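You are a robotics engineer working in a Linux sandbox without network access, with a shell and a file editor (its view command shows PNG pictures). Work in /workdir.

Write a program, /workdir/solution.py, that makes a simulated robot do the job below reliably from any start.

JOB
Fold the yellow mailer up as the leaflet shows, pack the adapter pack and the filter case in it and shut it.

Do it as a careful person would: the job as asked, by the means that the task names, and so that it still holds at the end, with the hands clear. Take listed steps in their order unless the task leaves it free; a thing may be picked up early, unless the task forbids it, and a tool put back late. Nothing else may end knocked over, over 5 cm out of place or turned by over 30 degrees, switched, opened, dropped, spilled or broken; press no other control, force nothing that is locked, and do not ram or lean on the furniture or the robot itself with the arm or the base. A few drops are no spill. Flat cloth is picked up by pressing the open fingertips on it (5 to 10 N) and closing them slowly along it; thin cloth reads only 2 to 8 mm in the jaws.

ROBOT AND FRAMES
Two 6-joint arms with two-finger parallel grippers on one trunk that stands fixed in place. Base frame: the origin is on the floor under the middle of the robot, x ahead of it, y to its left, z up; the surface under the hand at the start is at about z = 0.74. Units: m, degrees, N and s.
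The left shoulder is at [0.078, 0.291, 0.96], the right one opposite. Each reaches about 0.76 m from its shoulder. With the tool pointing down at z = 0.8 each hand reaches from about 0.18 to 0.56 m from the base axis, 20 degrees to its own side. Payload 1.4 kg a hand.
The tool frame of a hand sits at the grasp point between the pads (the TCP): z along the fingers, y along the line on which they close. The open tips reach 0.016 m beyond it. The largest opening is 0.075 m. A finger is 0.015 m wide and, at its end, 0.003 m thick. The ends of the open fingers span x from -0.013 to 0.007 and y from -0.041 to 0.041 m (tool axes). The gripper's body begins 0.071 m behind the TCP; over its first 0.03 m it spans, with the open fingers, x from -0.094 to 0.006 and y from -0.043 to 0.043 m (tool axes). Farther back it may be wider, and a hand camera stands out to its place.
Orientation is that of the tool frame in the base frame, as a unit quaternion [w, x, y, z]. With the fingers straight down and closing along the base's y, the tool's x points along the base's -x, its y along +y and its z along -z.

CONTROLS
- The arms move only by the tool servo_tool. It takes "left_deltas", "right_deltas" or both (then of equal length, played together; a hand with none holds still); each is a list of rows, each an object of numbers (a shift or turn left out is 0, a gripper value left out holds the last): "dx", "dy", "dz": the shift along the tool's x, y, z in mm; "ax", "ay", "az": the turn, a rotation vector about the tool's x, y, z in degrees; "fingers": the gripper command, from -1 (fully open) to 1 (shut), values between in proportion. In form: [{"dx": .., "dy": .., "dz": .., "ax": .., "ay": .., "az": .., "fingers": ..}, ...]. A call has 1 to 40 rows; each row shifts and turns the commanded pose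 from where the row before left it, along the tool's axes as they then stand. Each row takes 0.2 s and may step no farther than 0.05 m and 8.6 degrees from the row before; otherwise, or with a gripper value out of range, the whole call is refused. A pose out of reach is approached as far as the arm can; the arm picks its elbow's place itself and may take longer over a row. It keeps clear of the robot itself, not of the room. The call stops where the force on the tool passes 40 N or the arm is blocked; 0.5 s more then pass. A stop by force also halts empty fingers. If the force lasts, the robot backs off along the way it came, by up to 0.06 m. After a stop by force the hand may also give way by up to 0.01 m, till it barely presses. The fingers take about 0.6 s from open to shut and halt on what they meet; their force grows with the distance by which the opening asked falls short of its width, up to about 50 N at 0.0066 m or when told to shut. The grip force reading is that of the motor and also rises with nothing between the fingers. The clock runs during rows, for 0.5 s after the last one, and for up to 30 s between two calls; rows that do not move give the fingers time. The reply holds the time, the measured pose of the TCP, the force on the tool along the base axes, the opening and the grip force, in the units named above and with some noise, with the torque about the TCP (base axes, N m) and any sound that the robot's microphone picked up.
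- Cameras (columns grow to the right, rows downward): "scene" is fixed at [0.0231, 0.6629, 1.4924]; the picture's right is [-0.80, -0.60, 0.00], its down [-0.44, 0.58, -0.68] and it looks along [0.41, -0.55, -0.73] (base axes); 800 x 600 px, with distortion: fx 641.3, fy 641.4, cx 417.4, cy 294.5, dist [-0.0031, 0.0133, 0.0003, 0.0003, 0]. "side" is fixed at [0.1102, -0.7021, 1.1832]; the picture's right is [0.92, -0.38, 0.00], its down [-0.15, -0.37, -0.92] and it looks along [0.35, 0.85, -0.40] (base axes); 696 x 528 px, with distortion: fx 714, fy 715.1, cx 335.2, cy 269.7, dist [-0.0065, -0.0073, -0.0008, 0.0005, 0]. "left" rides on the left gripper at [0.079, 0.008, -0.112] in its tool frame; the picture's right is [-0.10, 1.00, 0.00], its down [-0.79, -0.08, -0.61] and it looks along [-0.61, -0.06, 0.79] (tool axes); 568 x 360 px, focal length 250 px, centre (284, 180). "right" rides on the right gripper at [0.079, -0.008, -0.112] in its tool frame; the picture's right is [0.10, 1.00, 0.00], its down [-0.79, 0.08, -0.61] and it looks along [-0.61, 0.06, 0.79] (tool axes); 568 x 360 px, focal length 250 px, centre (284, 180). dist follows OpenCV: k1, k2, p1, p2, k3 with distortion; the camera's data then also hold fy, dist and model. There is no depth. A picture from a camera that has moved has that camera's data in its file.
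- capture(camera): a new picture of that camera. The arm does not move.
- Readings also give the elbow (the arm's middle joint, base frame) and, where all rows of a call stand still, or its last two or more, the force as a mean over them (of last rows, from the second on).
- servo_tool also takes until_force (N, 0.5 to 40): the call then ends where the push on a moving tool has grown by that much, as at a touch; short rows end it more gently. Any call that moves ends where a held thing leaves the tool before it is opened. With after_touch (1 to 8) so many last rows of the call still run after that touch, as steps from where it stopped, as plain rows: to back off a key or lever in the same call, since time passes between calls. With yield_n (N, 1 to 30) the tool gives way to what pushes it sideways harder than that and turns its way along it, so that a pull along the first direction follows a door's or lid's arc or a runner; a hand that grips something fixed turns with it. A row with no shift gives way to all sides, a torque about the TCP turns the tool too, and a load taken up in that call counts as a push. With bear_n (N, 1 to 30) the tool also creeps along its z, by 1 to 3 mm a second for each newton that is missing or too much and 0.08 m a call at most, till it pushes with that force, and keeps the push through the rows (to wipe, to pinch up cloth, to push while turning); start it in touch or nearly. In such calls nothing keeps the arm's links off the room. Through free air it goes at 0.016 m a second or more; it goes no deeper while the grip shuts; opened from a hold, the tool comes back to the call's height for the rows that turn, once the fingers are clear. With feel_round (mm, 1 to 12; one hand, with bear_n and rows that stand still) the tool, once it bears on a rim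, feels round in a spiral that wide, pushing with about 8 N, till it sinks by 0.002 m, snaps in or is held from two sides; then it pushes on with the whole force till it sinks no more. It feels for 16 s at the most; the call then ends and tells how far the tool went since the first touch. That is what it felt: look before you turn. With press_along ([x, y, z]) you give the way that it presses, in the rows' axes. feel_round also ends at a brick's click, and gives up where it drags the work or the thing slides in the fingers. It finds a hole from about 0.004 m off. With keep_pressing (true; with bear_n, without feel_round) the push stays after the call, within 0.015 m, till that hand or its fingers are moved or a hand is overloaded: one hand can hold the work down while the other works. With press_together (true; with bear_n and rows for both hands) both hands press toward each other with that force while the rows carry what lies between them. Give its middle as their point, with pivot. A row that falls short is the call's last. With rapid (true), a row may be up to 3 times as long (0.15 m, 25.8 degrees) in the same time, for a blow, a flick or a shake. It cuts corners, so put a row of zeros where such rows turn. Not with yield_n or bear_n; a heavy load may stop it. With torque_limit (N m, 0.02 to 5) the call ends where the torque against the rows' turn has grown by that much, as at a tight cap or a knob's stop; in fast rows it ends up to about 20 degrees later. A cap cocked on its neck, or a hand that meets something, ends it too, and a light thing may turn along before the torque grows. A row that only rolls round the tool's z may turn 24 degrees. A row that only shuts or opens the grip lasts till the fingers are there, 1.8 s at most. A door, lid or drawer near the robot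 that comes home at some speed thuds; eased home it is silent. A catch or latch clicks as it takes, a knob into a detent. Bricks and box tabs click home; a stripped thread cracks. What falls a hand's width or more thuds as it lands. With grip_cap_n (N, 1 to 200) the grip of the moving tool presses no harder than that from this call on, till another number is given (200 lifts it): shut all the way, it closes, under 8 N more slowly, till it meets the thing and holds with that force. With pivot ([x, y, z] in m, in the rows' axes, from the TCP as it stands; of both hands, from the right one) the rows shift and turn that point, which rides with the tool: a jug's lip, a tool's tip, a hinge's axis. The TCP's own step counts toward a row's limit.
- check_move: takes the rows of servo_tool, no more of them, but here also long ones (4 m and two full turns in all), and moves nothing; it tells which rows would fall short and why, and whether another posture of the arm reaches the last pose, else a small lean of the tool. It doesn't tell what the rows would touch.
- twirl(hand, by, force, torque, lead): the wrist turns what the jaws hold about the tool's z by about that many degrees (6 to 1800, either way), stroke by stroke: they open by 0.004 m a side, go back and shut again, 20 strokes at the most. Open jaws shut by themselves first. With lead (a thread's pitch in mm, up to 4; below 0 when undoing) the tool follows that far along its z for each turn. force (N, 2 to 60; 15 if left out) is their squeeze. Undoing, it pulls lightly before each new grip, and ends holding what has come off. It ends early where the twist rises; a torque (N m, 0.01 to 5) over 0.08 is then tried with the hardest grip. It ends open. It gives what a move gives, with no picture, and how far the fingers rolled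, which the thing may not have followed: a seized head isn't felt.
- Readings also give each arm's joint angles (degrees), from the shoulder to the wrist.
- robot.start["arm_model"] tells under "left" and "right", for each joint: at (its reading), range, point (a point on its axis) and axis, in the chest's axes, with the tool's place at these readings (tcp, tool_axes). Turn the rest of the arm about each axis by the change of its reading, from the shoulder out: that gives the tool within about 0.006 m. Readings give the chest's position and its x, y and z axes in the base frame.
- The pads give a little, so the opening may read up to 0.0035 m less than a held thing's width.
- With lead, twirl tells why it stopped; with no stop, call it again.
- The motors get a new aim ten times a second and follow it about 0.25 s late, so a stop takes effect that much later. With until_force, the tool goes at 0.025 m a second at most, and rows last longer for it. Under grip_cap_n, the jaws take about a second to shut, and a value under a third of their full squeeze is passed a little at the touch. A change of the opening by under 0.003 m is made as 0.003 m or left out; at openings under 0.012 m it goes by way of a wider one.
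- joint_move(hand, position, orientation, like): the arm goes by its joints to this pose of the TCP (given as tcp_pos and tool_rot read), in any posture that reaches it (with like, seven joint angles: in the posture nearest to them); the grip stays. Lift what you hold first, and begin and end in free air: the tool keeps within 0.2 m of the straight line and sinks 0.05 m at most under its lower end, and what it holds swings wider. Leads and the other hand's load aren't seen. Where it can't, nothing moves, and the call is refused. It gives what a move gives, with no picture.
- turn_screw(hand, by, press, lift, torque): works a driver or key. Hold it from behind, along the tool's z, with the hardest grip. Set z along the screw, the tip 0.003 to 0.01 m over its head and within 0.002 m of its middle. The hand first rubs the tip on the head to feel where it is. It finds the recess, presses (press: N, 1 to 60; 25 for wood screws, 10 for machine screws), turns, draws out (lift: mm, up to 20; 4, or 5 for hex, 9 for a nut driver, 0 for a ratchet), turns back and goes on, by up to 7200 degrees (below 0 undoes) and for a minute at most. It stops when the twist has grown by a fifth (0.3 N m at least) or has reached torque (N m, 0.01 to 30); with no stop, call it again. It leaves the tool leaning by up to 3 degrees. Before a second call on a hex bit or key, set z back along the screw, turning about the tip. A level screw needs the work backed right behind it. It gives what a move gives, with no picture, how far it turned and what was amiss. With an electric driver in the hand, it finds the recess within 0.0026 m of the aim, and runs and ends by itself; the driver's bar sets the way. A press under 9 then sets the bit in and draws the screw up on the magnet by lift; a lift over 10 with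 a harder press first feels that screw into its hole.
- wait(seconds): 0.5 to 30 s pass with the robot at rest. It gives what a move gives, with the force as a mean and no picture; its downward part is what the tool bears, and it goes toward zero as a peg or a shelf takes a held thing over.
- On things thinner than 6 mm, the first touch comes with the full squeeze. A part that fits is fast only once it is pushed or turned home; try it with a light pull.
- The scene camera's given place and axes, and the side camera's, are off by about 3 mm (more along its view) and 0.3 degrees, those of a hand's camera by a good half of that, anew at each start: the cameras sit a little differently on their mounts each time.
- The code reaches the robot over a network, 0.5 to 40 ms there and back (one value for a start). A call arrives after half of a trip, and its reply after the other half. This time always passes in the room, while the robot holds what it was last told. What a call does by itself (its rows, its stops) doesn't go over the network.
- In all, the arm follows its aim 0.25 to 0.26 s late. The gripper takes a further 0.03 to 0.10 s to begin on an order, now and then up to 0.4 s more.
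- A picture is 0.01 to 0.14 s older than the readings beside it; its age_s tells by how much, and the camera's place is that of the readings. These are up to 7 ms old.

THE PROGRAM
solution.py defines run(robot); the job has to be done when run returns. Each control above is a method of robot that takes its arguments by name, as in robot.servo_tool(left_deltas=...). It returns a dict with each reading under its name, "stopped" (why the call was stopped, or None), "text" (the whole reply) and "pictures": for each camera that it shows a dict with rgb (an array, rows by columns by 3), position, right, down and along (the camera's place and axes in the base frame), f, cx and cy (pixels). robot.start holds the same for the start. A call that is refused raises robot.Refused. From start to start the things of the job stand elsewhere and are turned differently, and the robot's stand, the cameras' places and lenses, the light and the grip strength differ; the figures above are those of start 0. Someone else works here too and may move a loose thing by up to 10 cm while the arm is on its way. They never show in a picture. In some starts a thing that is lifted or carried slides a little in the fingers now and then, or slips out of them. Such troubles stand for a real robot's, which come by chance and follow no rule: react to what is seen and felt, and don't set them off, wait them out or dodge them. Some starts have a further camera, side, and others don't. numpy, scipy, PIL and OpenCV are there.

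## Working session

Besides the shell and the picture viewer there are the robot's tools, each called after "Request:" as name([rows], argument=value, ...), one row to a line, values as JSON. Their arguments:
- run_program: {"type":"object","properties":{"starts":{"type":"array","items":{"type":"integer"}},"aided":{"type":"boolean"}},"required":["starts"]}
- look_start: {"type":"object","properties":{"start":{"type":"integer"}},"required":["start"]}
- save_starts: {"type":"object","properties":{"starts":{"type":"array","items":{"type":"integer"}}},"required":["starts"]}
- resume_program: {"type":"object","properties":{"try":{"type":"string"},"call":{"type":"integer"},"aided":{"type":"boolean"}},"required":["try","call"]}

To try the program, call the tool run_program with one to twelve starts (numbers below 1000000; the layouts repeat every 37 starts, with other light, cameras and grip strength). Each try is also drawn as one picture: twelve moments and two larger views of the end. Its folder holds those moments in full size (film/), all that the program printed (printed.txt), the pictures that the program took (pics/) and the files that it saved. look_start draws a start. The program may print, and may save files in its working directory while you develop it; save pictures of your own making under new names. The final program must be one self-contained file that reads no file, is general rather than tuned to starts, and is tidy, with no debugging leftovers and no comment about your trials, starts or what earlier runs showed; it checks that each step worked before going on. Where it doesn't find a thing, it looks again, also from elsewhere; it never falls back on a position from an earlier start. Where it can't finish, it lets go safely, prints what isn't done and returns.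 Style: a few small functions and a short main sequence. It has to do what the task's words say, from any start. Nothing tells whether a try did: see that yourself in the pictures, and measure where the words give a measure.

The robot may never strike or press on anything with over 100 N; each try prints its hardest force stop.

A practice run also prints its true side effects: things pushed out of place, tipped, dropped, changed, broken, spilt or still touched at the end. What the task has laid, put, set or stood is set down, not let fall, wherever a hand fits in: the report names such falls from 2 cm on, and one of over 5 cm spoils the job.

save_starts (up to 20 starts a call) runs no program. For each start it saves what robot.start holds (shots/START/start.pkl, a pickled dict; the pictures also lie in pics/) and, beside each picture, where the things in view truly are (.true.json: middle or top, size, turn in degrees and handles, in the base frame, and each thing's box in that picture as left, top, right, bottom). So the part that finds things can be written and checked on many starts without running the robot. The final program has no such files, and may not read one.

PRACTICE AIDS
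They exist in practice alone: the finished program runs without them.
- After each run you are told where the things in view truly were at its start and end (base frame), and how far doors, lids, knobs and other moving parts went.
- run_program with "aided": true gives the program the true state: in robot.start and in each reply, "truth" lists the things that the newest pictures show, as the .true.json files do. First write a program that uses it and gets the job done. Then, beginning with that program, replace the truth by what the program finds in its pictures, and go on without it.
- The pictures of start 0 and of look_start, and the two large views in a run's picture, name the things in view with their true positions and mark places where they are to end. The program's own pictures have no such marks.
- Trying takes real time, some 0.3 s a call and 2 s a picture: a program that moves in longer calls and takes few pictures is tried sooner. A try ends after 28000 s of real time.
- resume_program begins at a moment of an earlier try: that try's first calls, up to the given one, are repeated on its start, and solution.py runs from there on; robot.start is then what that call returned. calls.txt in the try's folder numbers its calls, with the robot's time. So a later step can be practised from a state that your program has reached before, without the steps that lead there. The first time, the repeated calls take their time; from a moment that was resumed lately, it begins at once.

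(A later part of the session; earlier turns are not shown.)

```bash
cd /workdir; ls; wc -l src/*.py final.py; cat build.py; cat solution.py; cat dev2.py
```

```text
__pycache__
blank0.py
build.py
cal1.pkl
cal1.py
cal2.py
cal3.py
cal34.pkl
cal4.py
caps.pkl
caps.py
core.py
dev.py
dev2.py
dry.py
dry2.py
env.py
feas.py
feas2.py
feas3.py
final.py
geo.py
gv.py
kin.py
lab.py
lib0.py
log.pkl
marks
marks.pkl
old
p1.py
p10.py
p11.py
p12.py
p13.py
p14.py
p15.py
p16.py
p17.py
p18.py
p2.py
p3.py
p4.py
p5.py
p6.py
p7.py
p8.py
p9.py
pics
plan.py
runs
shots
sight34.pkl
solution.py
sp.npy
src
start0
state.pkl
stiff.py
stubs.py
t1.py
t2.py
t_col.py
t_find.py
t_good.py
t_good2.py
t_loc.py
t_map.py
t_view.py
tab.py
top.py
tp.py
v
   177 src/a_model.py
   215 src/b_see.py
   262 src/c_arms.py
    88 src/d_look.py
   118 src/e_place.py
   229 src/f_fold.py
   161 src/g_pack.py
    96 src/h_lid.py
    78 src/i_main.py
  1424 final.py
  2848 total
import glob
open('/workdir/final.py','w').write(''.join(open(f).read() for f in sorted(glob.glob('/workdir/src/*.py'))).rstrip()+'\n')
import sys;sys.path.insert(0,'/workdir')
from dev2 import *
run=guarded(job)
"""development harness round final.py: truth, marks, resume"""
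import os,sys,pickle,copy,time,traceback
import numpy as np
import final
from final import *
np.set_printoptions(precision=1,suppress=True,linewidth=220)
SHORT={n:''.join(w[0] for w in n.split()) for n in NAMES[1:]};SHORT['lid']='lid'
LONG={v:k for k,v in SHORT.items()}
class Spy:
    def __init__(s,robot):
        s.robot=robot;s.start=robot.start;s.Refused=robot.Refused;s.truth={};s.n=0;s.cell=None;s.now={};s.part=0;s.last=robot.start;s.log=open('log.txt','w');s.note(robot.start);s.t0=time.time()
    def note(s,r):
        for t in r.get('truth',[]): s.truth[t['name'].replace('yellow mailer ','')]=t
    def key(s):
        r=s.last;return np.r_[np.r_[r['left_tcp_pos'],r['right_tcp_pos'],r['left_gripper_width']/3,r['right_gripper_width']/3]*1000,r['left_joint angles'],r['right_joint angles']]
    def mark(s,name):
        s.say(f'MARK {name} call {s.n} t={s.last["clock"]} real={time.time()-s.t0:.0f}')
        if os.environ.get('DRY'): return
        d={k:v for k,v in s.cell.__dict__.items() if k not in('robot','reply')}
        pickle.dump((s.key(),name,s.n,s.truth,d),open(f'/workdir/marks/{os.getpid()}_{time.time():.3f}.pkl','wb'))
    def restore(s):
        if s.start['clock']==0: return None
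        best=3;got=None
        for f in sorted(os.listdir('/workdir/marks'),key=lambda f:f.split('_')[1]):
            e=pickle.load(open('/workdir/marks/'+f,'rb'));d=np.abs(e[0]-s.key()).sum()
            if d<best+.5: best=min(best,d);got=e
        assert got,'no mark here'
        s.n=got[2];s.truth={**got[3],**s.truth};s.cell.__dict__.update(got[4]);print('resumed at',got[1],s.n);return got[1]
    def say(s,*a,out=False):
        print(*a,file=s.log,flush=True)
        if out: print(*a)
    def place(s):
        m=s.truth.get('yellow mailer')
        return np.array([m['centre'][0]*1000,m['centre'][1]*1000,wrap(m['yaw']+90)]) if m else np.zeros(3)
    def state(s):
        if 'yellow mailer' not in s.truth: return ''
        m=s.truth['yellow mailer'];now={SHORT[n]:round(s.truth[n]['now']) for n in NAMES[1:] if n in s.truth}
        now.update(M=(*s.place().round().astype(int).tolist(),round(m['centre'][2]*1000)-741,m.get('tilt')))
        for n in('adapter pack','filter case','goods tray'):
            if n in s.truth: t=s.truth[n];now[n[:3]]=(*[round(v*1000) for v in t['centre']],round(t['yaw']),t.get('tilt'))
        old=s.now;s.now=now
        return ' '.join(f'{k}={v}'.replace(' ','') for k,v in now.items() if old.get(k,0)!=v)
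    def __getattr__(s,k):
        def call(**kw):
            r=getattr(s.robot,k)(**kw);s.n+=1;s.note(r)
            if 'left_tcp_pos' in r: s.last=r
            f=next(f for f in traceback.extract_stack()[::-1][1:] if f.name not in('move','send','look','wait','press','<listcomp>','<dictcomp>'))
            t='';c=s.cell
            if k=='servo_tool':
                c.reply=r
                for h in(c.left,c.right):
                    if h.name+'_deltas' in kw:
                        p=c.tip(h);o=(stop_of(inv(c.mailer.frame)@h.true(h.told),0,0)*h.mirror)[:3]
                        t+=f" {h.name[0].upper()}{p[:3].round().astype(int).tolist()}{(p[:3]-o).round().astype(int).tolist()}w{p[6]:.0f}F{np.round(r[h.name+'_wrist_force']).astype(int).tolist()}".replace(', ',',')
            s.say(s.n,f'{f.name}:{f.lineno}'+t,k if k!='servo_tool' else '',s.state(),r.get('heard') or '')
            for e in r:
                if 'reach' in e or 'clear' in e: s.say('  !KEY',s.n,f.name,e[:5],str(r[e])[8:100],out=True)
            if r.get('stopped'): s.say('  !STOP',s.n,f.name,r['stopped'][:100],out=True)
            if k=='capture' and not os.environ.get('DRY'):
                pickle.dump(dict(pic=r['pictures'][kw['camera']],reply={a:b for a,b in s.last.items() if a not in('pictures','arm_model')},truth=dict(s.truth),cam=kw['camera'],where=f.name,
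                    errors={h.name:h.errors for h in(c.left,c.right)},frame=c.mailer.frame,fold=dict(c.mailer.fold)),open(f'pic{s.n:03d}.pkl','wb'))
            return r
        return call
def watch(spy,name,after):
    f=getattr(final,name)
    def g(*a,**k):
        r=f(*a,**k);after(r,*a,**k);return r
    setattr(final,name,g)
def begin(robot):
    spy=Spy(robot);cell=Cell(spy);spy.cell=cell
    def located(r,P,guesses,loose):
        m,share=r;T=spy.truth
        spy.say(f'  seen {share:.2f} {outline_share(P,m):.2f}',place_of(m.frame),place_of(m.frame)-spy.place() if T else '',' '.join(f"{SHORT[n]}={m.fold[n]:.0f}"+(f"/{T[n]['now']:.0f}" if n in T else '') for n in loose))
    watch(spy,'locate',located)
    def good(r,p,name):
        t=spy.truth.get(name);spy.say('  good',name[:3],r,np.array([t['centre'][0]*1000,t['centre'][1]*1000,t['yaw']+90]) if t else '')
    watch(spy,'see_good',good)
    watch(spy,'solve_errors',lambda r,S,f:spy.say(f'  solved {r[0]:.1f}',[len(v) for v in S.values()],place_of(r[1]),spy.place(),out=True))
    watch_steps(spy,cell)
    return spy,cell,spy.restore()
def guarded(f):
    def run(robot):
        try: f(*begin(robot))
        except Exception as e: print('ENDED',repr(e)[:150],[f'{t.name}:{t.lineno}' for t in traceback.extract_tb(e.__traceback__)][1:])
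    return run
def job(spy,cell,res,stop=None):
    """the job, with a mark after each part"""
    for k,f in enumerate(final.STEPS):
        if res and k<res[0]: continue
        spy.part=k;f(cell);spy.mark((k+1,f.__name__))
        if f.__name__==stop: break
def watch_steps(spy,cell):
    f=final.achieve
    def achieve(cell,what,done,act,*a,**k):
        n=[0]
        def counted(*b): n[0]+=1;spy.say('ACT',what,n[0]);act(*b)
        try: f(cell,what,done,counted,*a,**k)
        finally:
            if n[0]>1: spy.say(f'{what} x{n[0]}',out=True)
        if n[0] and spy.part>0: spy.mark((spy.part,what))
    final.achieve=achieve
```

```bash
cd /workdir; cat src/a_model.py src/b_see.py
```

```text
import re

import cv2
import numpy as np
from scipy.ndimage import map_coordinates
from scipy.optimize import least_squares

X, Y, Z = np.eye(3)
TABLE = 740.0
CARD = 2.6


class Failed(Exception):
    """A step that did not work."""


# ---------------------------------------------------------------- geometry

def turn(axis, degrees):
    return cv2.Rodrigues(np.radians(np.asarray(axis, float) * degrees))[0]


def rotvec(R):
    return np.degrees(cv2.Rodrigues(R)[0].ravel())


def pose(p=(0, 0, 0), R=np.eye(3)):
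    T = np.eye(4)
    T[:3, :3], T[:3, 3] = R, p
    return T


def inv(T):
    return pose(-T[:3, :3].T @ T[:3, 3], T[:3, :3].T)


def apply(T, points):
    return np.asarray(points, float) @ T[:3, :3].T + T[:3, 3]


def shift(v):
    """The pose for a shift and a rotation vector."""
    return pose(v[:3], turn(v[3:], 1))


def unshift(T):
    return np.r_[T[:3, 3], rotvec(T[:3, :3])]


def on_table(x, y, yaw):
    return pose((x, y, TABLE), turn(Z, yaw))


def place_of(T):
    return np.array([T[0, 3], T[1, 3], np.degrees(np.arctan2(T[1, 0], T[0, 0]))])


def wrap(degrees, period=360):
    return (degrees + period / 2) % period - period / 2


def way(degrees):
    return np.array([np.cos(np.radians(degrees)), np.sin(np.radians(degrees))])


def about(point, axis, degrees):
    R = turn(axis, degrees)
    return pose(point - R @ point, R)


WORLD = on_table(0, 0, 0)


# ---------------------------------------------------------------- the blank
# Mailer frame: origin under the middle of the floor, x towards the lid, y to the left.

def whole(half):
    return half + [(x, -y) for x, y in half[::-1]]


def cut_panels():
    """name: (parent, a point on the crease, way out from the crease, outline)"""
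    ear = [(59, 85), (59, 133), (63, 137.7), (99.5, 137.7), (113.8, 113), (115.5, 85)]
    panels = {
        'floor': (None, None, None, whole([(-56.5, 88.2), (56.5, 88.2)])),
        'front wall': ('floor', (-56.5, 0), -X,
                       whole([(-106.5, 1), (-109.7, 7.8), (-117.6, 11), (-117.6, 85), (-56.5, 85)])),
        'back wall': ('floor', (56.5, 0), X, whole([(56.5, 85), (117.5, 85)])),
        'lid': ('back wall', (117.5, 0), X, whole([(117.5, 77.3), (227.3, 77.3)])),
        'tuck flap': ('lid', (227.3, 0), X,
                      whole([(227.3, 72.7), (262, 72.6), (272.5, 69.2), (279, 62.7), (282.1, 53)]))}
    for side, s in (('left', 1), ('right', -1)):
        for name, parent, crease, outline in (
                ('front ear', 'front wall', 85, [(-x, y) for x, y in ear]),
                ('back ear', 'back wall', 85, ear),
                ('outer wall', 'floor', 88.2, [(-57.5, 88.2), (-57.5, 149.3), (57.5, 149.3), (57.5, 88.2)]),
                ('wall top', f'{side} outer wall', 149.3, [(-54, 149.3), (-53.8, 156.2), (53.8, 156.2), (54, 149.3)]),
                ('inner wall', f'{side} wall top', 156.2, [(-53.8, 156.2), (-51, 215.9), (51, 215.9), (53.8, 156.2)]),
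                ('lid wing', 'lid', 77.3, [(119.5, 77.3), (122.5, 88.5), (128, 98.3), (138.7, 110.2), (152.4, 120.4),
                                           (168, 129.3), (202.5, 129.3), (220.7, 77.3)])):
            panels[f'{side} {name}'] = (parent, (0, s * crease), s * Y, [(x, s * y) for x, y in outline])
    return panels


PANELS = cut_panels()
NAMES = list(PANELS)
WALLS = ['front wall', 'back wall']
BOX = {name: 82 if 'top' in name else 98 if 'inner' in name else 90 for name in NAMES if 'wall' in name or 'ear' in name}
VERTEX = np.array([(x, y, 0) for panel in PANELS.values() for x, y in panel[3]])
VERTEX_OWNER = np.array([i for i, panel in enumerate(PANELS.values()) for _ in panel[3]])
VERTEX_ENDS = np.flatnonzero(np.diff(VERTEX_OWNER)) + 1
CORNER = np.array([125, 225])


def flat_map():
    """The panel at each place of the flat blank, in half millimetres; -1 beside it."""
    labels = np.full((900, 820), -1, np.int8)
    for i, (_, _, _, outline) in enumerate(PANELS.values()):
        cv2.fillPoly(labels, [np.round((outline + CORNER) * 32).astype(np.int32)], i, shift=4)
    return labels


LABELS = flat_map()


def panel_at(points):
    u, v = np.round((points[:, :2] + CORNER) * 2).astype(int).T
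    return LABELS[v.clip(0, 899), u.clip(0, 819)]


def rim_points():
    """Points round each panel: panel, place, outward normal, and whether the card is cut there."""
    rows = []
    for i, (_, _, _, outline) in enumerate(PANELS.values()):
        P = np.c_[outline, np.zeros(len(outline))]
        Q = np.roll(P, -1, 0)
        sense = np.sign(np.cross(P, Q)[:, 2].sum())
        for a, b in zip(P, Q):
            length = np.linalg.norm(b - a)
            normal = sense * np.cross(b - a, Z) / length
            rows += [(i, *(a + (b - a) * t / length), *normal) for t in np.arange(3, length - 2.9, 4)]
    rows = np.array(rows)
    place, normal = rows[:, 1:4], rows[:, 4:]
    return rows[:, 0].astype(int), place, normal, panel_at(place + 0.8 * normal) < 0


OWNER, RIM, NORMAL, CUT = rim_points()


def panel_poses(fold):
    """Each panel's pose in the mailer frame; its own z = 0 is the middle of the card."""
    poses = {'floor': pose((0, 0, CARD / 2))}
    for name in NAMES[1:]:
        parent, point, out, _ = PANELS[name]
        poses[name] = poses[parent] @ about(np.r_[point, 0], (out[1], -out[0], 0), fold[name])
    return np.array(list(poses.values()))


def carry(poses, owner, points):
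    return np.einsum('nij,nj->ni', poses[owner, :3, :3], points) + poses[owner, :3, 3]


class Mailer:
    """Where the mailer lies and how far each crease is folded."""

    def __init__(self, frame, fold=None):
        self.frame = frame
        self.fold = dict(fold or dict.fromkeys(NAMES[1:], 0.0))

    def corners(self):
        return carry(self.frame @ panel_poses(self.fold), VERTEX_OWNER, VERTEX)

    def rim(self):
        """Points round all its panels, in its own frame."""
        return carry(panel_poses(self.fold), OWNER, RIM)


# ---------------------------------------------------------------- pictures

class Picture:
    def __init__(self, data):
        self.data = data
        axes = np.array([data['right'], data['down'], data['along']], float).T
        self.pose = pose(np.array(data['position']) * 1000, turn(rotvec(axes), 1))
        self.rgb = cv2.GaussianBlur(np.asarray(data['rgb'], np.float32), (0, 0), 0.6)
        r, g, b = cv2.split(self.rgb)
        self.chroma = (r + g) / 2 - b
        self.yellow = 2 * (np.minimum(r, 1.25 * g) - b) / (r + g + 20)
        self.dark = self.rgb.max(2) < 0.5 * np.median(self.rgb.max(2))
        self.card = self.votes(self.yellow > 0.62)
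        robot = cv2.morphologyEx(np.uint8(self.dark & (self.yellow < 0.3)), cv2.MORPH_OPEN, np.ones((5, 5)))
        self.unhidden = 1.0 - cv2.dilate(robot, np.ones((7, 7)))
        dv, du = np.gradient(np.log(r + g + 30))
        gate = cv2.dilate(np.uint8(self.yellow > 0.62), np.ones((5, 5)))
        self.lines = [cv2.GaussianBlur(gate * a, (0, 0), 1.3) for a in (du * du - dv * dv, 2 * du * dv)]

    def votes(self, mask):
        """At half size: 1 in the mask, 0 where the robot's dark parts may hide it, -1 elsewhere."""
        return np.where(mask, 1, self.dark - 1.0).astype(np.float32)[::2, ::2].copy()

    def project(self, points):
        """Pixels of points given in the camera's frame."""
        d = self.data
        x, y = np.moveaxis(points[..., :2] / np.maximum(points[..., 2:], 1), -1, 0)
        k1, k2, p1, p2, k3 = d.get('dist', [0] * 5)
        r = np.minimum(x * x + y * y, 2)
        g = 1 + k1 * r + k2 * r ** 2 + k3 * r ** 3
        x, y = x * g + 2 * p1 * x * y + p2 * (r + 2 * x * x), y * g + p1 * (r + 2 * y * y) + 2 * p2 * x * y
        return np.stack([d['cx'] - 0.5 + d['f'] * x, d['cy'] - 0.5 + d.get('fy', d['f']) * y], -1)

    def pixels(self, points):
        return self.project(apply(inv(self.pose), points))

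    def on_plane(self, pixel, height):
        """Where the ray through a pixel of a hand camera comes to this height."""
        d, eye = self.data, self.pose[:3, 3]
        ray = self.pose[:3, :3] @ (pixel[0] + 0.5 - d['cx'], pixel[1] + 0.5 - d['cy'], d['f'])
        return eye[:2] + ray[:2] * (height - eye[2]) / min(ray[2], -1)


def sample(image, pixels, outside=np.nan):
    return map_coordinates(image, [pixels[..., 1], pixels[..., 0]], order=1, cval=outside)


def covered(votes, outlines):
    """The sum of the votes within these outlines, which are given in pixels."""
    mask = np.zeros(votes.shape, np.uint8)
    for outline in outlines:
        cv2.fillPoly(mask, [np.round(outline.clip(-4000, 4000) * 8).astype(np.int32)], 1, shift=4)
    return cv2.mean(votes, mask)[0] * cv2.countNonZero(mask)


def climb(score, starts, steps, rounds=4):
    """From the best of the starts, go on in ever smaller steps while the score rises."""
    best = np.array(max(starts, key=score), float)
    for k in range(rounds):
        while True:
            tries = [best, *(best + np.diag(steps) / 2 ** k), *(best - np.diag(steps) / 2 ** k)]
            better = max(tries, key=score)
            if better is best:
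                break
            best = better
    return best


def grid(*axes):
    return np.array(np.meshgrid(*axes)).reshape(len(axes), -1).T


def card_on_ray(poses, eye, points, skip):
    """How far along each ray from the eye (1 at its point) the nearest panel other than skip lies."""
    nearest = np.full(len(points), np.inf)
    for i, T in enumerate(poses):
        a, b = apply(inv(T), eye), apply(inv(T), points)
        t = a[2] / (a[2] - b[:, 2] + 1e-9)
        hit = (t > 0) & (t < 9) & (skip != i) & (panel_at(a + t.clip(0, 9)[:, None] * (b - a)) == i)
        nearest[hit] = np.minimum(nearest[hit], t[hit])
    return nearest


def expected_edges(picture, mailer):
    """The rim points where the yellow should end in this picture: index, place, pixel and normal."""
    poses = inv(picture.pose) @ mailer.frame @ panel_poses(mailer.fold)
    facing = -np.sign((poses[:, :3, 2] * poses[:, :3, 3]).sum(1))[OWNER, None] * Z * CARD / 2
    points = carry(poses, OWNER, RIM + facing)
    pixel = picture.project(points)

    def seen_step(step):
        return picture.project(carry(poses, OWNER, RIM + facing + step)) - pixel

    normal = seen_step(np.cross(NORMAL, Z)) @ [[0, 1], [-1, 0]]
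    normal /= np.linalg.norm(normal, axis=1)[:, None] + 1e-9
    spread = (seen_step(NORMAL) * normal).sum(1)
    normal *= np.sign(spread)[:, None]
    eye = np.zeros(3)
    beyond = points + np.c_[normal, 0 * spread] * points[:, 2:] * 3 / picture.data['f']
    bare = card_on_ray(poses, eye, beyond, OWNER) == np.inf
    dark_cut = CUT & ((seen_step(-2 * facing) * normal).sum(1) > 1)
    shown = card_on_ray(poses, eye, points, OWNER) > 0.98
    ok = shown & (bare | dark_cut) & (np.abs(spread) > 0.1) & (points[:, 2] > 40)
    ok &= np.isfinite(sample(picture.yellow, pixel))
    return np.flatnonzero(ok), (RIM + facing)[ok], pixel[ok], normal[ok]


def nearest_edges(picture, pixel, normal, reach):
    """How far along each normal the yellow really ends; nan where it doesn't within reach."""
    steps = np.arange(-reach - 3, reach + 3.1, 0.5)
    line = pixel[:, None] + steps[:, None] * normal[:, None]
    chroma, yellow = sample(picture.chroma, line), sample(picture.yellow, line)
    drop = np.nan_to_num(chroma[:, 3:-7] - chroma[:, 7:-3])
    strong = (drop > 0.25 * np.maximum(chroma[:, :-10], 20)) & (yellow[:, :-10] > 0.55)
    peak = strong[:, 1:-1] & (drop[:, 1:-1] >= drop[:, :-2]) & (drop[:, 1:-1] > drop[:, 2:])
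    k = np.argmax(peak * (reach + 1 - np.abs(steps[6:-6])), 1)
    a, b, c = (drop[np.arange(len(k)), k + j] for j in range(3))
    offset = steps[k + 6] + 0.25 * (a - c) / (a - 2 * b + c - 1e-6)
    return np.where(peak.any(1), offset, np.nan)


def fit(pictures, mailer, slack, loose, reaches=(20, 14, 9, 6, 4, 2, 2)):
    """Fit the mailer to the edges in the pictures. slack: the doubt in its pose, loose: that in
    the named creases. Gives the fitted mailer and the share of its expected edges that were found."""
    doubt = np.r_[slack, list(loose.values())]

    def varied(v):
        fold = {name: mailer.fold[name] + a for name, a in zip(loose, v[6:])}
        return Mailer(mailer.frame @ shift(v[:6]), {**mailer.fold, **fold})

    def misfit(v):
        m = varied(v)
        poses = m.frame @ panel_poses(m.fold)
        return np.concatenate([((p.pixels(carry(poses, OWNER[i], rim)) - target) * normal).sum(1)
                               for p, i, rim, target, normal in matches])

    v = np.zeros(len(doubt))
    for reach in reaches:
        matches, expected = [], 1
        for picture in pictures:
            i, rim, pixel, normal = expected_edges(picture, varied(v))
            offset = nearest_edges(picture, pixel, normal, reach)
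            ok = np.isfinite(offset)
            matches.append((picture, i[ok], rim[ok], (pixel + offset[:, None] * normal)[ok], normal[ok]))
            expected += len(i)
        error = misfit(v)
        J = np.array([(misfit(v + 0.01 * e) - error) / 0.01 for e in np.eye(len(v))]).T
        step, scale = np.zeros(len(v)), reach / 4
        for _ in range(6):
            weight = 0.1 / (scale ** 2 + (error + J @ step) ** 2)
            step = -np.linalg.solve(J.T * weight @ J + np.diag(doubt ** -2.0), J.T * weight @ error + v / doubt ** 2)
        v = v + step
    return varied(v), (np.abs(misfit(v)) < 1).sum() / expected


def outline_score(pictures, corners):
    """The yellow within the panels that have these corners, less what else lies within them."""
    return sum(covered(p.card, np.split(p.pixels(corners), VERTEX_ENDS)) for p in pictures)


def outline_share(pictures, mailer):
    """1 where the mailer's outline holds nothing but yellow, -1 where it holds none."""
    outlines = [np.split(p.pixels(mailer.corners()), VERTEX_ENDS) for p in pictures]
    return outline_score(pictures, mailer.corners()) / (1 + sum(covered(abs(p.card), o) for p, o in zip(pictures, outlines)))


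def match_outline(pictures, mailer, places):
    """The mailer at the place where its outline covers the most yellow, from the best of these places."""
    corners = apply(inv(mailer.frame), mailer.corners())
    place = climb(lambda v: outline_score(pictures, apply(on_table(*v), corners)), places, [16, 16, 8])
    return Mailer(on_table(*place), mailer.fold)


def line_score(picture, mailer):
    """How well the card's cut edges fall on lines in the picture."""
    poses = inv(picture.pose) @ mailer.frame @ panel_poses(mailer.fold)
    points = carry(poses, OWNER[CUT], RIM[CUT])
    pixel = picture.project(points)
    du, dv = (picture.project(carry(poses, OWNER[CUT], RIM[CUT] + np.cross(NORMAL[CUT], Z))) - pixel).T
    length = np.hypot(du, dv) + 1e-6
    across = sample(picture.lines[0], pixel, 0) * (dv * dv - du * du) - sample(picture.lines[1], pixel, 0) * 2 * du * dv
    found = np.tanh(across.clip(0) / (0.05 * length) ** 2) - 0.3
    shown = (card_on_ray(poses, np.zeros(3), points, OWNER[CUT]) > 0.99) & (points[:, 2] > 40)
    return (found * shown * length.clip(0, 1) * sample(picture.unhidden, pixel, 0)).sum()


def match_creases(pictures, mailer, loose):
    """Turn one loose crease after the other to the angle that agrees best with the pictures."""
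    def score(name, angle):
        tried = Mailer(mailer.frame, {**fold, name: angle})
        return (sum(line_score(p, tried) for p in pictures) + 0.01 * outline_score(pictures, tried.corners())
                - 0.1 * min(abs(angle - mailer.fold[name]), 30))

    fold = dict(mailer.fold)
    for name in sorted(loose, key=NAMES.index):
        for angles in (np.arange(-36, 121, 3.0) - fold[name], np.arange(-2, 3)):
            fold[name] = max(fold[name] + angles, key=lambda angle: score(name, angle))
    return Mailer(mailer.frame, fold)


def locate(pictures, guesses, loose):
    """The mailer's place and its loose creases, from the best of some guesses at its folds."""
    places = place_of(guesses[0].frame) + grid(range(-120, 121, 40), range(-120, 121, 40), (-20, 0, 20))
    mailer = max((match_outline(pictures, guess, places) for guess in guesses),
                 key=lambda m: outline_score(pictures, m.corners()))
    for _ in range(3):
        guess = mailer.fold
        placed, share = fit(pictures, mailer, [8, 8, 1, 0.5, 0.5, 3], dict.fromkeys(loose, 8), (14, 9, 6, 4, 2, 2))
        mailer = match_creases(pictures, Mailer(placed.frame, guess), loose)
        if all(abs(mailer.fold[name] - guess[name]) < 20 for name in loose):
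            break
        mailer = match_outline(pictures, mailer, [place_of(mailer.frame)])
    return Mailer(on_table(*place_of(mailer.frame)), mailer.fold), share
```

```bash
cd /workdir; cat src/c_arms.py src/d_look.py src/e_place.py
```

```text
# ---------------------------------------------------------------- the arms

DOWN = np.diag([-1.0, 1, -1])
FLANGE = pose((166.3, 0, -44), np.array([[0, 0, 1.0], [0, 1, 0], [-1, 0, 0]]))
TIP = np.array([3.0, 0, 15])
ROOM = np.array([[-143, -83, 26, -82, 8, -112], [168, 113, 168, 82, 172, 112]])
STIFFNESS = np.array([350, 420, 160, 21, 21, 14.0])
OPEN = 75.0
SHORTFALL = r'(left|right) hand out of reach.*?row (\d+):.*?short by ([\d.]+) m and ([\d.]+) degrees'


def forward(s, q):
    """The tool's pose for the joint angles of the left (s = 1) or right (s = -1) arm."""
    T = np.eye(4)
    for p, axis, angle in (((60, 300 * s, 960), -s * Z, q[0]), ((20, 0, 0), Y, q[1]), ((0, 0, 264), Y, q[2] - 90),
                           ((245, 0, 60), Y, q[3]), ((74, 0, 0), s * Z, q[4] - 90), ((0, 0, 0), -s * X, q[5])):
        T = T @ pose(p, turn(axis, angle))
    return T @ FLANGE


def joints(s, T):
    wrist = T @ inv(FLANGE)
    x, y, z = wrist[:3, 3] - (60, 300 * s, 960)
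    swing = np.degrees(np.arctan2(y, x))
    R = turn(Z, -swing) @ wrist[:3, :3]
    aside = np.degrees(np.arcsin(np.clip(R[1, 0], -1, 1)))
    dip = wrap(np.degrees(np.arctan2(-R[2, 0], R[0, 0])) - 90) + 90
    R = (turn(Y, dip) @ turn(Z, aside)).T @ R
    r = np.hypot(x, y) - 20 - 74 * np.cos(np.radians(dip))
    h = z + 74 * np.sin(np.radians(dip))
    upper, fore = 264, np.hypot(245, 60)
    d = np.clip(np.hypot(r, h), 20, upper + fore - 0.01)
    shoulder = 90 - np.degrees(np.arctan2(h, r) + np.arccos((upper ** 2 + d * d - fore ** 2) / (2 * upper * d)))
    elbow = 180 - np.degrees(np.arccos((upper ** 2 + fore ** 2 - d * d) / (2 * upper * fore)) - np.arctan2(60, 245))
    return np.array([-s * swing, shoulder, elbow, dip - shoulder - elbow + 90, 90 + s * aside,
                     -s * np.degrees(np.arctan2(R[2, 1], R[1, 1]))])


def within_reach(s, T, tip):
    """The joint angles that put the tip where this pose has it, with the tool leaning as little as may be."""
    def misfit(q):
        reached = forward(s, q)
        return np.r_[3 * (apply(reached, tip) - apply(T, tip)), rotvec(T[:3, :3].T @ reached[:3, :3])]

    q = joints(s, T)
    if (q == q.clip(*ROOM)).all():
        return q
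    return least_squares(misfit, q.clip(ROOM[0] + 0.01, ROOM[1] - 0.01), bounds=ROOM, xtol=1e-4).x


def at(x, y, z, yaw=0, pitch=0, roll=0, gap=0, finger=0, push=0, fx=0, fy=0):
    """A stop of the left hand; the right hand takes its mirror image. The fingertips are at x, y, z:
    the middle between them, or the tip on the tool's +y (finger = 1) or -y (finger = -1) side.
    At yaw 0 the jaws close along y and the camera is on the -x side. pitch lowers the camera's side,
    roll lowers the -y side. gap is the opening, push the force downward, fx and fy that along x and y."""
    return np.array([x, y, z, yaw, pitch, roll, gap, finger, push, fx, fy], float)


def changed(stop, **values):
    names = 'x y z yaw pitch roll gap finger push fx fy'.split()
    return np.array([values.get(name, old) for name, old in zip(names, stop)], float)


def above(stop, height):
    return changed(stop, z=stop[2] + height, push=0, fx=0, fy=0)


def behind(stop, distance):
    """The stop drawn back along the fingers."""
    return np.r_[stop[:3] - distance * tool_pose(stop)[:3, 2], stop[3:8], 0, 0, 0]


def carried(stop, T):
    """The stop, with its force, taken along by a rigid motion."""
    fx, fy, fz = T[:3, :3] @ (stop[9], stop[10], -stop[8])
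    return changed(stop_of(T @ tool_pose(stop), stop[6], stop[7]), push=-fz, fx=fx, fy=fy)


def tool_pose(stop):
    R = turn(Z, stop[3]) @ turn(Y, -stop[4]) @ turn(X, stop[5]) @ DOWN
    return pose(stop[:3] - R @ (TIP + stop[7] * stop[6] / 2 * Y), R)


def stop_of(T, gap, finger):
    R = T[:3, :3] @ DOWN
    angles = np.degrees([np.arctan2(R[1, 0], R[0, 0]), np.arcsin(R[2, 0]), np.arctan2(R[2, 1], R[2, 2])])
    return at(*apply(T, TIP + finger * gap / 2 * Y), *angles, gap, finger)


class Hand:
    """One arm: what it was last told, and how its true poses differ from its readings."""
    DOUBT = np.array([1, 1, 1, 3, 3, 3, 15, 15, 15, 1, 1, 1, 1.5, 1.5, 1.5, 0.2, 0.2, 0.2])

    def __init__(self, name, reply):
        self.name, self.s = name, 1 if name == 'left' else -1
        self.mirror = np.array([1, self.s, 1, self.s, 1, self.s, 1, self.s, 1, 1, self.s])
        self.set_errors(np.zeros(18))
        self.told = self.aim = self.reading(reply)
        self.gap = min(OPEN, reply[name + '_gripper_width'] * 1000)

    def set_errors(self, errors):
        """Six joint offsets, the shift of the arm's foot and that of the camera."""
        foot = pose((60, 300 * self.s, 900))
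        self.errors, self.foot, self.mount = errors, foot @ shift(errors[6:12]) @ inv(foot), shift(errors[12:])

    def reading(self, reply):
        w, *v = reply[self.name + '_tool_rot']
        sine = np.linalg.norm(v)
        return pose(np.array(reply[self.name + '_tcp_pos']) * 1000,
                    turn(np.array(v) / sine, 2 * np.degrees(np.arctan2(sine, w))))

    def true(self, reading):
        return self.foot @ forward(self.s, joints(self.s, reading) + self.errors[:6])

    def place_camera(self, picture):
        picture.pose = self.true(picture.reading) @ self.mount @ picture.on_tool
        return picture

    def order(self, frame, stop):
        """What to tell the arm so that it comes to this stop and pushes as asked."""
        tip = TIP + stop[7] * stop[6] / 2 * Y
        q = within_reach(self.s, inv(self.foot) @ frame @ tool_pose(stop), tip)
        if stop[8:].any():
            moved = np.array([apply(forward(self.s, q + 0.01 * e), tip) for e in np.eye(6)])
            levers = (moved - apply(forward(self.s, q), tip)) / np.radians(0.01) / 1000
            q = q + np.degrees(levers @ frame[:3, :3] @ (stop[9], stop[10], -stop[8]) / STIFFNESS)
        return forward(self.s, q - self.errors[:6])

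    def path(self, frame, stops, speed):
        """Orders, one for each row, that lead through the stops."""
        stops = np.atleast_2d(stops) * self.mirror
        here = stop_of(inv(frame) @ self.true(self.told), self.gap, stops[0, 7])
        rows = []
        for there in stops:
            short = wrap(here[3] - there[3])
            for way_round in (short, short - 360 * np.sign(short)):
                here[3] = there[3] + way_round
                orders = [self.order(frame, stop) for stop in np.linspace(here, there, 9)]
                if abs(np.diff([joints(self.s, order)[5] for order in orders])).max() < 120:
                    break
            steps = np.array([unshift(inv(a) @ b) for a, b in zip(orders, orders[1:])])
            seconds = 8 * max(np.linalg.norm(steps[:, :3], axis=1).max() / speed,
                              np.linalg.norm(steps[:, 3:], axis=1).max() / 41, abs(there[6] - here[6]) / 800)
            line = np.linspace(here, there, 2 + int(seconds / 0.2))[1:]
            rows += [(self.order(frame, stop), stop[6]) for stop in line]
            here = there.copy()
        return rows

    def row(self, order, gap):
        step = unshift(inv(self.told) @ order)
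        step = np.round(step / max(1, np.linalg.norm(step[:3]) / 49.5, np.linalg.norm(step[3:]) / 8.55), 2)
        self.told, self.aim, self.gap = self.told @ shift(step), order, gap
        values = np.r_[step, np.clip(1 - 2 * gap / OPEN, -1, 1)]
        return dict(zip(('dx', 'dy', 'dz', 'ax', 'ay', 'az', 'fingers'), values.tolist()))


class Cell:
    """The robot and what is known of the things before it."""

    def __init__(self, robot):
        self.robot, self.reply = robot, robot.start
        self.hands = self.left, self.right = Hand('left', self.reply), Hand('right', self.reply)
        self.mailer = Mailer(WORLD)
        self.table, self.clicks, self.locked, self.inside = None, 0, set(), {}

    @property
    def fold(self):
        return self.mailer.fold

    def other(self, hand):
        return self.right if hand is self.left else self.left

    def move(self, plans, speed=240, frame=None, may_slip=False, **options):
        """Lead each hand through its stops, given in the mailer frame unless another is named."""
        frame = self.mailer.frame if frame is None else frame
        paths = {hand: hand.path(frame, stops, speed) for hand, stops in plans.items()}
        hitches = 0
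        while any(paths.values()):
            count = min(40, max(map(len, paths.values())))
            done = self.send({hand: (path + [path[-1] if path else (hand.aim, hand.gap)] * count)[:count]
                              for hand, path in paths.items()}, options)
            stopped = self.reply['stopped']
            if stopped and not (may_slip and 'left the tool' in stopped):
                raise Failed(f'the arm stopped: {stopped}')
            paths = {hand: paths.get(hand, [])[done:] for hand in (self.hands if stopped else paths)}
            astray = [hand for hand, path in paths.items() if not path and abs(unshift(inv(hand.told) @ hand.aim)).max() > 1]
            if astray and hitches < 4:
                hitches += 1
                paths.update({hand: [(hand.aim, hand.gap)] for hand in astray})
        if any(abs(unshift(inv(hand.told) @ hand.aim)).max() > 10 for hand in plans):
            raise Failed('a pose is out of reach')

    def send(self, paths, options):
        """One call of rows. Keeps track of what each arm holds to afterwards, and gives the number of rows done."""
        told = {hand: [hand.told] for hand in paths}
        rows = {hand.name + '_deltas': [] for hand in paths}
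        for hand, path in paths.items():
            for order, gap in path:
                rows[hand.name + '_deltas'].append(hand.row(order, gap))
                told[hand].append(hand.told)
            done = len(path)
        self.reply = self.robot.servo_tool(**rows, **options)
        self.clicks += 'click' in str(self.reply.get('heard'))
        if self.reply['stopped']:
            for hand in self.hands:
                hand.told = hand.reading(self.reply)
            return int(re.search(r'row (\d+)|$', self.reply['stopped'])[1] or done)
        shortfalls = {name: [float(v) for v in values] for name, *values in re.findall(SHORTFALL, self.reply['text'])}
        done = min([done] + [int(values[0]) for values in shortfalls.values()])
        for hand, poses in told.items():
            _, metres, degrees = shortfalls.get(hand.name, (0, 0, 0))
            step = unshift(inv(poses[done - 1]) @ poses[done])
            length = np.linalg.norm(step[:3]) + 2 * np.linalg.norm(step[3:]) + 1e-6
            hand.told = poses[done - 1] @ shift(step * max(1 - (1000 * metres + 2 * degrees) / length, 0))
        return done

    def wait(self, seconds):
        self.reply = self.robot.wait(seconds=seconds)

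    def gap(self, hand):
        return min(OPEN, self.reply[hand.name + '_gripper_width'] * 1000)

    def tip(self, hand, finger=0, frame=None):
        """Where the hand's fingertips are, in the terms of its stops."""
        T = inv(self.mailer.frame if frame is None else frame) @ hand.true(hand.reading(self.reply))
        return stop_of(T, self.gap(hand), finger * hand.s) * hand.mirror

    def look(self, hand):
        """A picture from the hand's camera, with the camera's true pose."""
        picture = Picture(self.robot.capture(camera=hand.name)['pictures'][hand.name])
        picture.reading = hand.reading(self.reply)
        picture.on_tool = inv(picture.reading) @ picture.pose
        return hand.place_camera(picture)


def park(cell, *hands):
    """Take these hands out of the way, to their own sides."""
    middle = 0.8 * cell.mailer.frame[1, 3]
    cell.move({hand: [at(340, 330 + hand.s * middle, 200, gap=hand.gap)] for hand in hands}, frame=WORLD)


def back_off(cell):
    """Let go of the card and draw both hands back and up."""
    for hand in cell.hands:
        here = cell.tip(hand, frame=WORLD)
        here = changed(here, gap=min(OPEN, here[6] + 20))
        back = behind(here, np.clip(220 - here[2], 0, 70))
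        stops = [here, here, back, changed(back, z=max(back[2], 200))]
        for _ in range(3):
            try:
                cell.move({hand: stops}, speed=120, frame=WORLD, may_slip=True)
                break
            except Failed:
                stops = stops[-1:]


def press(cell, hand, stop, height=40):
    """Come down on a place and push on it."""
    cell.move({hand: [above(stop, height), above(stop, 8)]})
    cell.move({hand: [above(stop, 0), above(stop, 0), stop, stop]}, speed=50)


# ---------------------------------------------------------------- looking

BLANK_VIEWS = [at(-10, 130, 110, 0, 15, -45), at(-60, 60, 130, -20, 30, -20), at(-60, 90, 130, -70, 30, 25),
               at(-30, 100, 130, -80, 40, -5), at(-50, 90, 130, -30, 15, -20)]
NEAR_VIEW, FAR_VIEW = at(-70, 130, 150, -40, 35, -15, OPEN), at(-55, 170, 170, -8, 35, 0)


def view_frame(cell):
    """The mailer's frame, as far as the arms can follow it."""
    return on_table(*np.clip(place_of(cell.mailer.frame), (390, 110, 0), (430, 260, 12)))


def find_blank(cell):
    """Find the flat blank anywhere on the table: with the fixed cameras, or else with the hands' too."""
    places = grid(range(250, 650, 50), range(-200, 500, 50), range(0, 360, 20))
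    fixed = [name for name in ('scene', 'side') if name in cell.robot.start['pictures']]
    for attempt in range(3):
        cell.move({hand: [at(320, 400, 250, -45 * attempt, 0, 0, OPEN)] * 3 for hand in cell.hands}, frame=WORLD)
        pictures = [Picture(cell.robot.capture(camera=name)['pictures'][name]) for name in fixed]
        pictures += [cell.look(hand) for hand in cell.hands] if attempt else []
        cell.mailer = match_outline(pictures, cell.mailer, places)
        if outline_share(pictures, cell.mailer) > 0.6 - 0.1 * attempt:
            return
    raise Failed('the blank is not to be found')


def solve_errors(sightings, frame):
    """The arms' errors and the blank's place, from its poses as the hand cameras saw them."""
    hands = list(sightings)

    def misfit(v):
        rest = [v[:3] / 20]
        blank = frame @ pose((v[0], v[1], 0), turn(Z, v[2]))
        for hand, errors in zip(hands, v[3:].reshape(-1, 18)):
            hand.set_errors(errors)
            rest.append(errors / Hand.DOUBT)
            for picture, seen in sightings[hand]:
                rest.append(unshift(inv(blank) @ hand.true(picture.reading) @ hand.mount @ seen) / np.repeat([0.4, 0.1], 3))
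        return np.concatenate(rest)

    best = least_squares(misfit, np.zeros(3 + 18 * len(hands)), method='lm').x
    return np.abs(misfit(best)).max(), frame @ pose((best[0], best[1], 0), turn(Z, best[2]))


def sight_blank(cell, hand):
    """Pictures of the flat blank from several sides, each with the blank's pose on the tool."""
    sightings = []
    park(cell, cell.other(hand))
    for view in BLANK_VIEWS:
        cell.move({hand: [view] * 3}, frame=view_frame(cell))
        picture = cell.look(hand)
        near = place_of(cell.mailer.frame) + grid(range(-120, 121, 40), range(-120, 121, 40), (-15, 0, 15))
        seen, share = fit([picture], match_outline([picture], cell.mailer, near), [20, 20, 20, 4, 4, 4], {},
                          (28, 20, 14, 9, 6, 4, 2, 2))
        if share > 0.5:
            sightings.append((picture, picture.on_tool @ inv(picture.pose) @ seen.frame))
    return sightings


def calibrate(cell):
    """Work out the arms' errors by looking at the flat blank. Gives the pictures, with their true poses."""
    for _ in range(3):
        sightings = {hand: sight_blank(cell, hand) for hand in cell.hands}
        worst, frame = solve_errors(sightings, cell.mailer.frame)
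        if worst < 8 and min(map(len, sightings.values())) >= 4:
            cell.mailer.frame = frame
            return [hand.place_camera(picture) for hand in cell.hands for picture, _ in sightings[hand]]
        for hand in cell.hands:
            hand.set_errors(np.zeros(18))
        find_blank(cell)
    raise Failed('the views of the blank do not agree')


def survey(cell, loose=(), before=None):
    """Look at the mailer with both hands and update its place and the named creases."""
    guesses = [cell.mailer] + ([Mailer(cell.mailer.frame, before)] if before else [])
    views = [FAR_VIEW, NEAR_VIEW] if cell.mailer.fold['left inner wall'] > 80 else [NEAR_VIEW, FAR_VIEW]
    pictures = []
    for view in views + [above(FAR_VIEW, 100)]:
        cell.move({hand: [view] * 3 for hand in cell.hands}, frame=view_frame(cell))
        pictures = pictures[-2:] + [cell.look(hand) for hand in cell.hands]
        mailer, share = locate(pictures, guesses, loose)
        if share > 0.3 and outline_share(pictures, mailer) > 0.6:
            cell.mailer = mailer
            return pictures
    raise Failed('the mailer is not to be made out')


# ---------------------------------------------------------------- room on the table

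class Table:
    """Where the table ends in front, and how far each place on it is from the things that stand there."""
    STEP, SHAPE, CORNER = 5, (180, 240), np.array([100, -500])

    def __init__(self, pictures, mailer):
        cells = np.dstack([*np.indices(self.SHAPE), np.zeros(self.SHAPE)]) * self.STEP + (*self.CORNER, TABLE)
        blank = np.uint8(panel_at(apply(inv(mailer.frame), cells.reshape(-1, 3))) >= 0).reshape(self.SHAPE)
        under, near = (cv2.dilate(blank, np.ones((size, size))) > 0 for size in (5, 21))
        votes = np.zeros(self.SHAPE)
        for picture in pictures:
            pixel = picture.pixels(cells)
            colour = np.log(np.stack([sample(c, pixel) for c in cv2.split(picture.rgb)], -1) + 5)
            seen = sample(picture.unhidden, pixel, 0) > 0.99
            colour -= np.median(colour[seen & near & ~under], 0)
            bare = (np.ptp(colour, axis=-1) < 0.09) & (colour.mean(-1) > -0.6) & (colour.mean(-1) < 0.3)
            votes += seen * np.where(bare, 1, -0.9)
        no_table = ((votes > 0) & ~under).sum(1)[:self.cell(mailer.frame[:3, 3])[0]] < 10
        self.edge = self.CORNER[0] + self.STEP * np.flatnonzero(np.r_[True, no_table])[-1]
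        taken = np.uint8((votes < 0) & ~under & (cells[..., 0] > self.edge + 25))
        taken = cv2.morphologyEx(taken, cv2.MORPH_OPEN, np.ones((5, 5)))
        self.distance = cv2.distanceTransform(1 - taken, cv2.DIST_L2, 5) * self.STEP

    def cell(self, points):
        return tuple(np.round((points[..., :2] - self.CORNER) / self.STEP).astype(int).clip(0, np.array(self.SHAPE) - 1).T)

    def crowding(self, rim, place, room=15):
        """By how much the mailer at this place comes too near to things, or to the table's edge."""
        nearest = self.distance[self.cell(apply(on_table(*place), rim))].min()
        return max(room - nearest, 0) + max(self.edge + 75 - place[0], 0)


WORK_PLACE, PLAY = np.array([392, 140, 10]), np.array([14, 22, 5])
GRIP_RADIUS = 95


def low_rim(mailer):
    rim = mailer.rim()[::3]
    return rim[rim[:, 2] < 70]


def work_place(cell):
    """The free place for the mailer that is handiest for the arms."""
    rim = low_rim(cell.mailer)
    return min(WORK_PLACE + grid(range(-60, 61, 6), range(0, 181, 6), [0]),
               key=lambda place: abs(place - WORK_PLACE) @ (1, 0.6, 0) + 20 * cell.table.crowding(rim, place))


def in_place(cell):
    here = place_of(cell.mailer.frame)
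    off = here - work_place(cell)
    return (abs(off) < PLAY).all() and cell.table.crowding(low_rim(cell.mailer), here, 5) < 10


def turning_place(cell, here, goal):
    """Where to turn the blank on its way, so that it sweeps over nothing."""
    def cost(via):
        corners = np.array([here, (*via, here[2]), (*via, goal[2]), goal])
        path = np.linspace(corners[:-1], corners[1:], 9)[1:].reshape(-1, 3)
        length = np.linalg.norm(np.diff(corners[:, :2], axis=0), axis=1) @ (1.2, 0, 1)
        return length + 0.5 * max(via[1] - 220, 0) + 5 * sum(cell.table.crowding(rim, place) for place in path)

    rim = low_rim(cell.mailer)
    return min(grid(range(345, 441, 15), range(110, 321, 15)), key=cost)


def drag(cell, grips, motion):
    """Press a fingertip of each hand on the blank, at these points, and shift or turn it.
    The stroke goes a little farther than the blank is to go, since the soft arms lag."""
    here, plans = place_of(cell.mailer.frame), {}
    travel = np.linalg.norm(motion * (1, 1, np.radians(GRIP_RADIUS)))
    stroke = np.linspace(0, motion * (1.1 + 15 / travel), 3 + int(abs(motion[2]) / 6))
    for hand, point in grips.items():
        points = np.array([apply(on_table(*here + step) @ inv(on_table(*here)), (*point, TABLE))[:2] for step in stroke])
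        pull = np.gradient(points, axis=0)
        pull *= 6 / np.linalg.norm(pull, axis=1)[:, None]
        plans[hand] = [at(x, hand.s * y, CARD, -65, 22, 0, 0, 0, 9, fx, hand.s * fy) for (x, y), (fx, fy) in zip(points, pull)]
    starts = {hand: changed(stops[0], fx=0, fy=0) for hand, stops in plans.items()}
    cell.move({hand: [above(stop, 70), above(stop, 8)] for hand, stop in starts.items()}, frame=WORLD)
    cell.move({hand: [above(starts[hand], 0), starts[hand]] + stops + stops[-1:] * 2 for hand, stops in plans.items()},
              speed=60, frame=WORLD)
    ends = {hand: cell.tip(hand, frame=WORLD) for hand in plans}
    cell.move({hand: [changed(stop, z=CARD + 2), above(stop, 70)] for hand, stop in ends.items()}, frame=WORLD)
    cell.mailer.frame = on_table(*here + motion)


def move_blank(cell):
    """One stroke towards the work place: one hand shifts the flat blank, two hands turn it."""
    here, goal = place_of(cell.mailer.frame), work_place(cell)
    by = wrap(goal[2] - here[2])
    askew = abs(by) >= PLAY[2]
    target = turning_place(cell, here, np.r_[goal[:2], here[2] + by]) if askew else goal[:2]
    if askew and np.linalg.norm(target - here[:2]) < 20:
        by = np.clip(by, -55, 55)
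        grips = {hand: here[:2] + hand.s * GRIP_RADIUS * way(100 - by / 2 - 4 * np.sign(by)) for hand in cell.hands}
        drag(cell, grips, np.array([0, 0, by]))
    else:
        park(cell, cell.right)
        drag(cell, {cell.left: here[:2]}, np.r_[target - here[:2], 0])


def on_front_wall(gap, tilt=0, y=35):
    """The fingers astride the standing front wall, which is tipped outwards by tilt."""
    return carried(at(-56.5, y, 29, -90, 30, 0, gap), about((-56.5, 0, CARD / 2), Y, -tilt))


def move_box(cell):
    """Take the mailer by its front wall and slide it to the work place."""
    open_, shut = on_front_wall(34), on_front_wall(0)
    cell.move({cell.left: [changed(above(open_, 70), y=90), above(open_, 40), open_]})
    cell.move({cell.left: [shut] * 4}, grip_cap_n=200)
    cell.mailer.frame = on_table(*work_place(cell))
    cell.move({cell.left: [shut] * 3}, speed=80)
    cell.move({cell.left: [open_] * 3}, may_slip=True)
    cell.move({cell.left: [above(open_, 45), changed(above(open_, 70), y=90)]}, may_slip=True)
```

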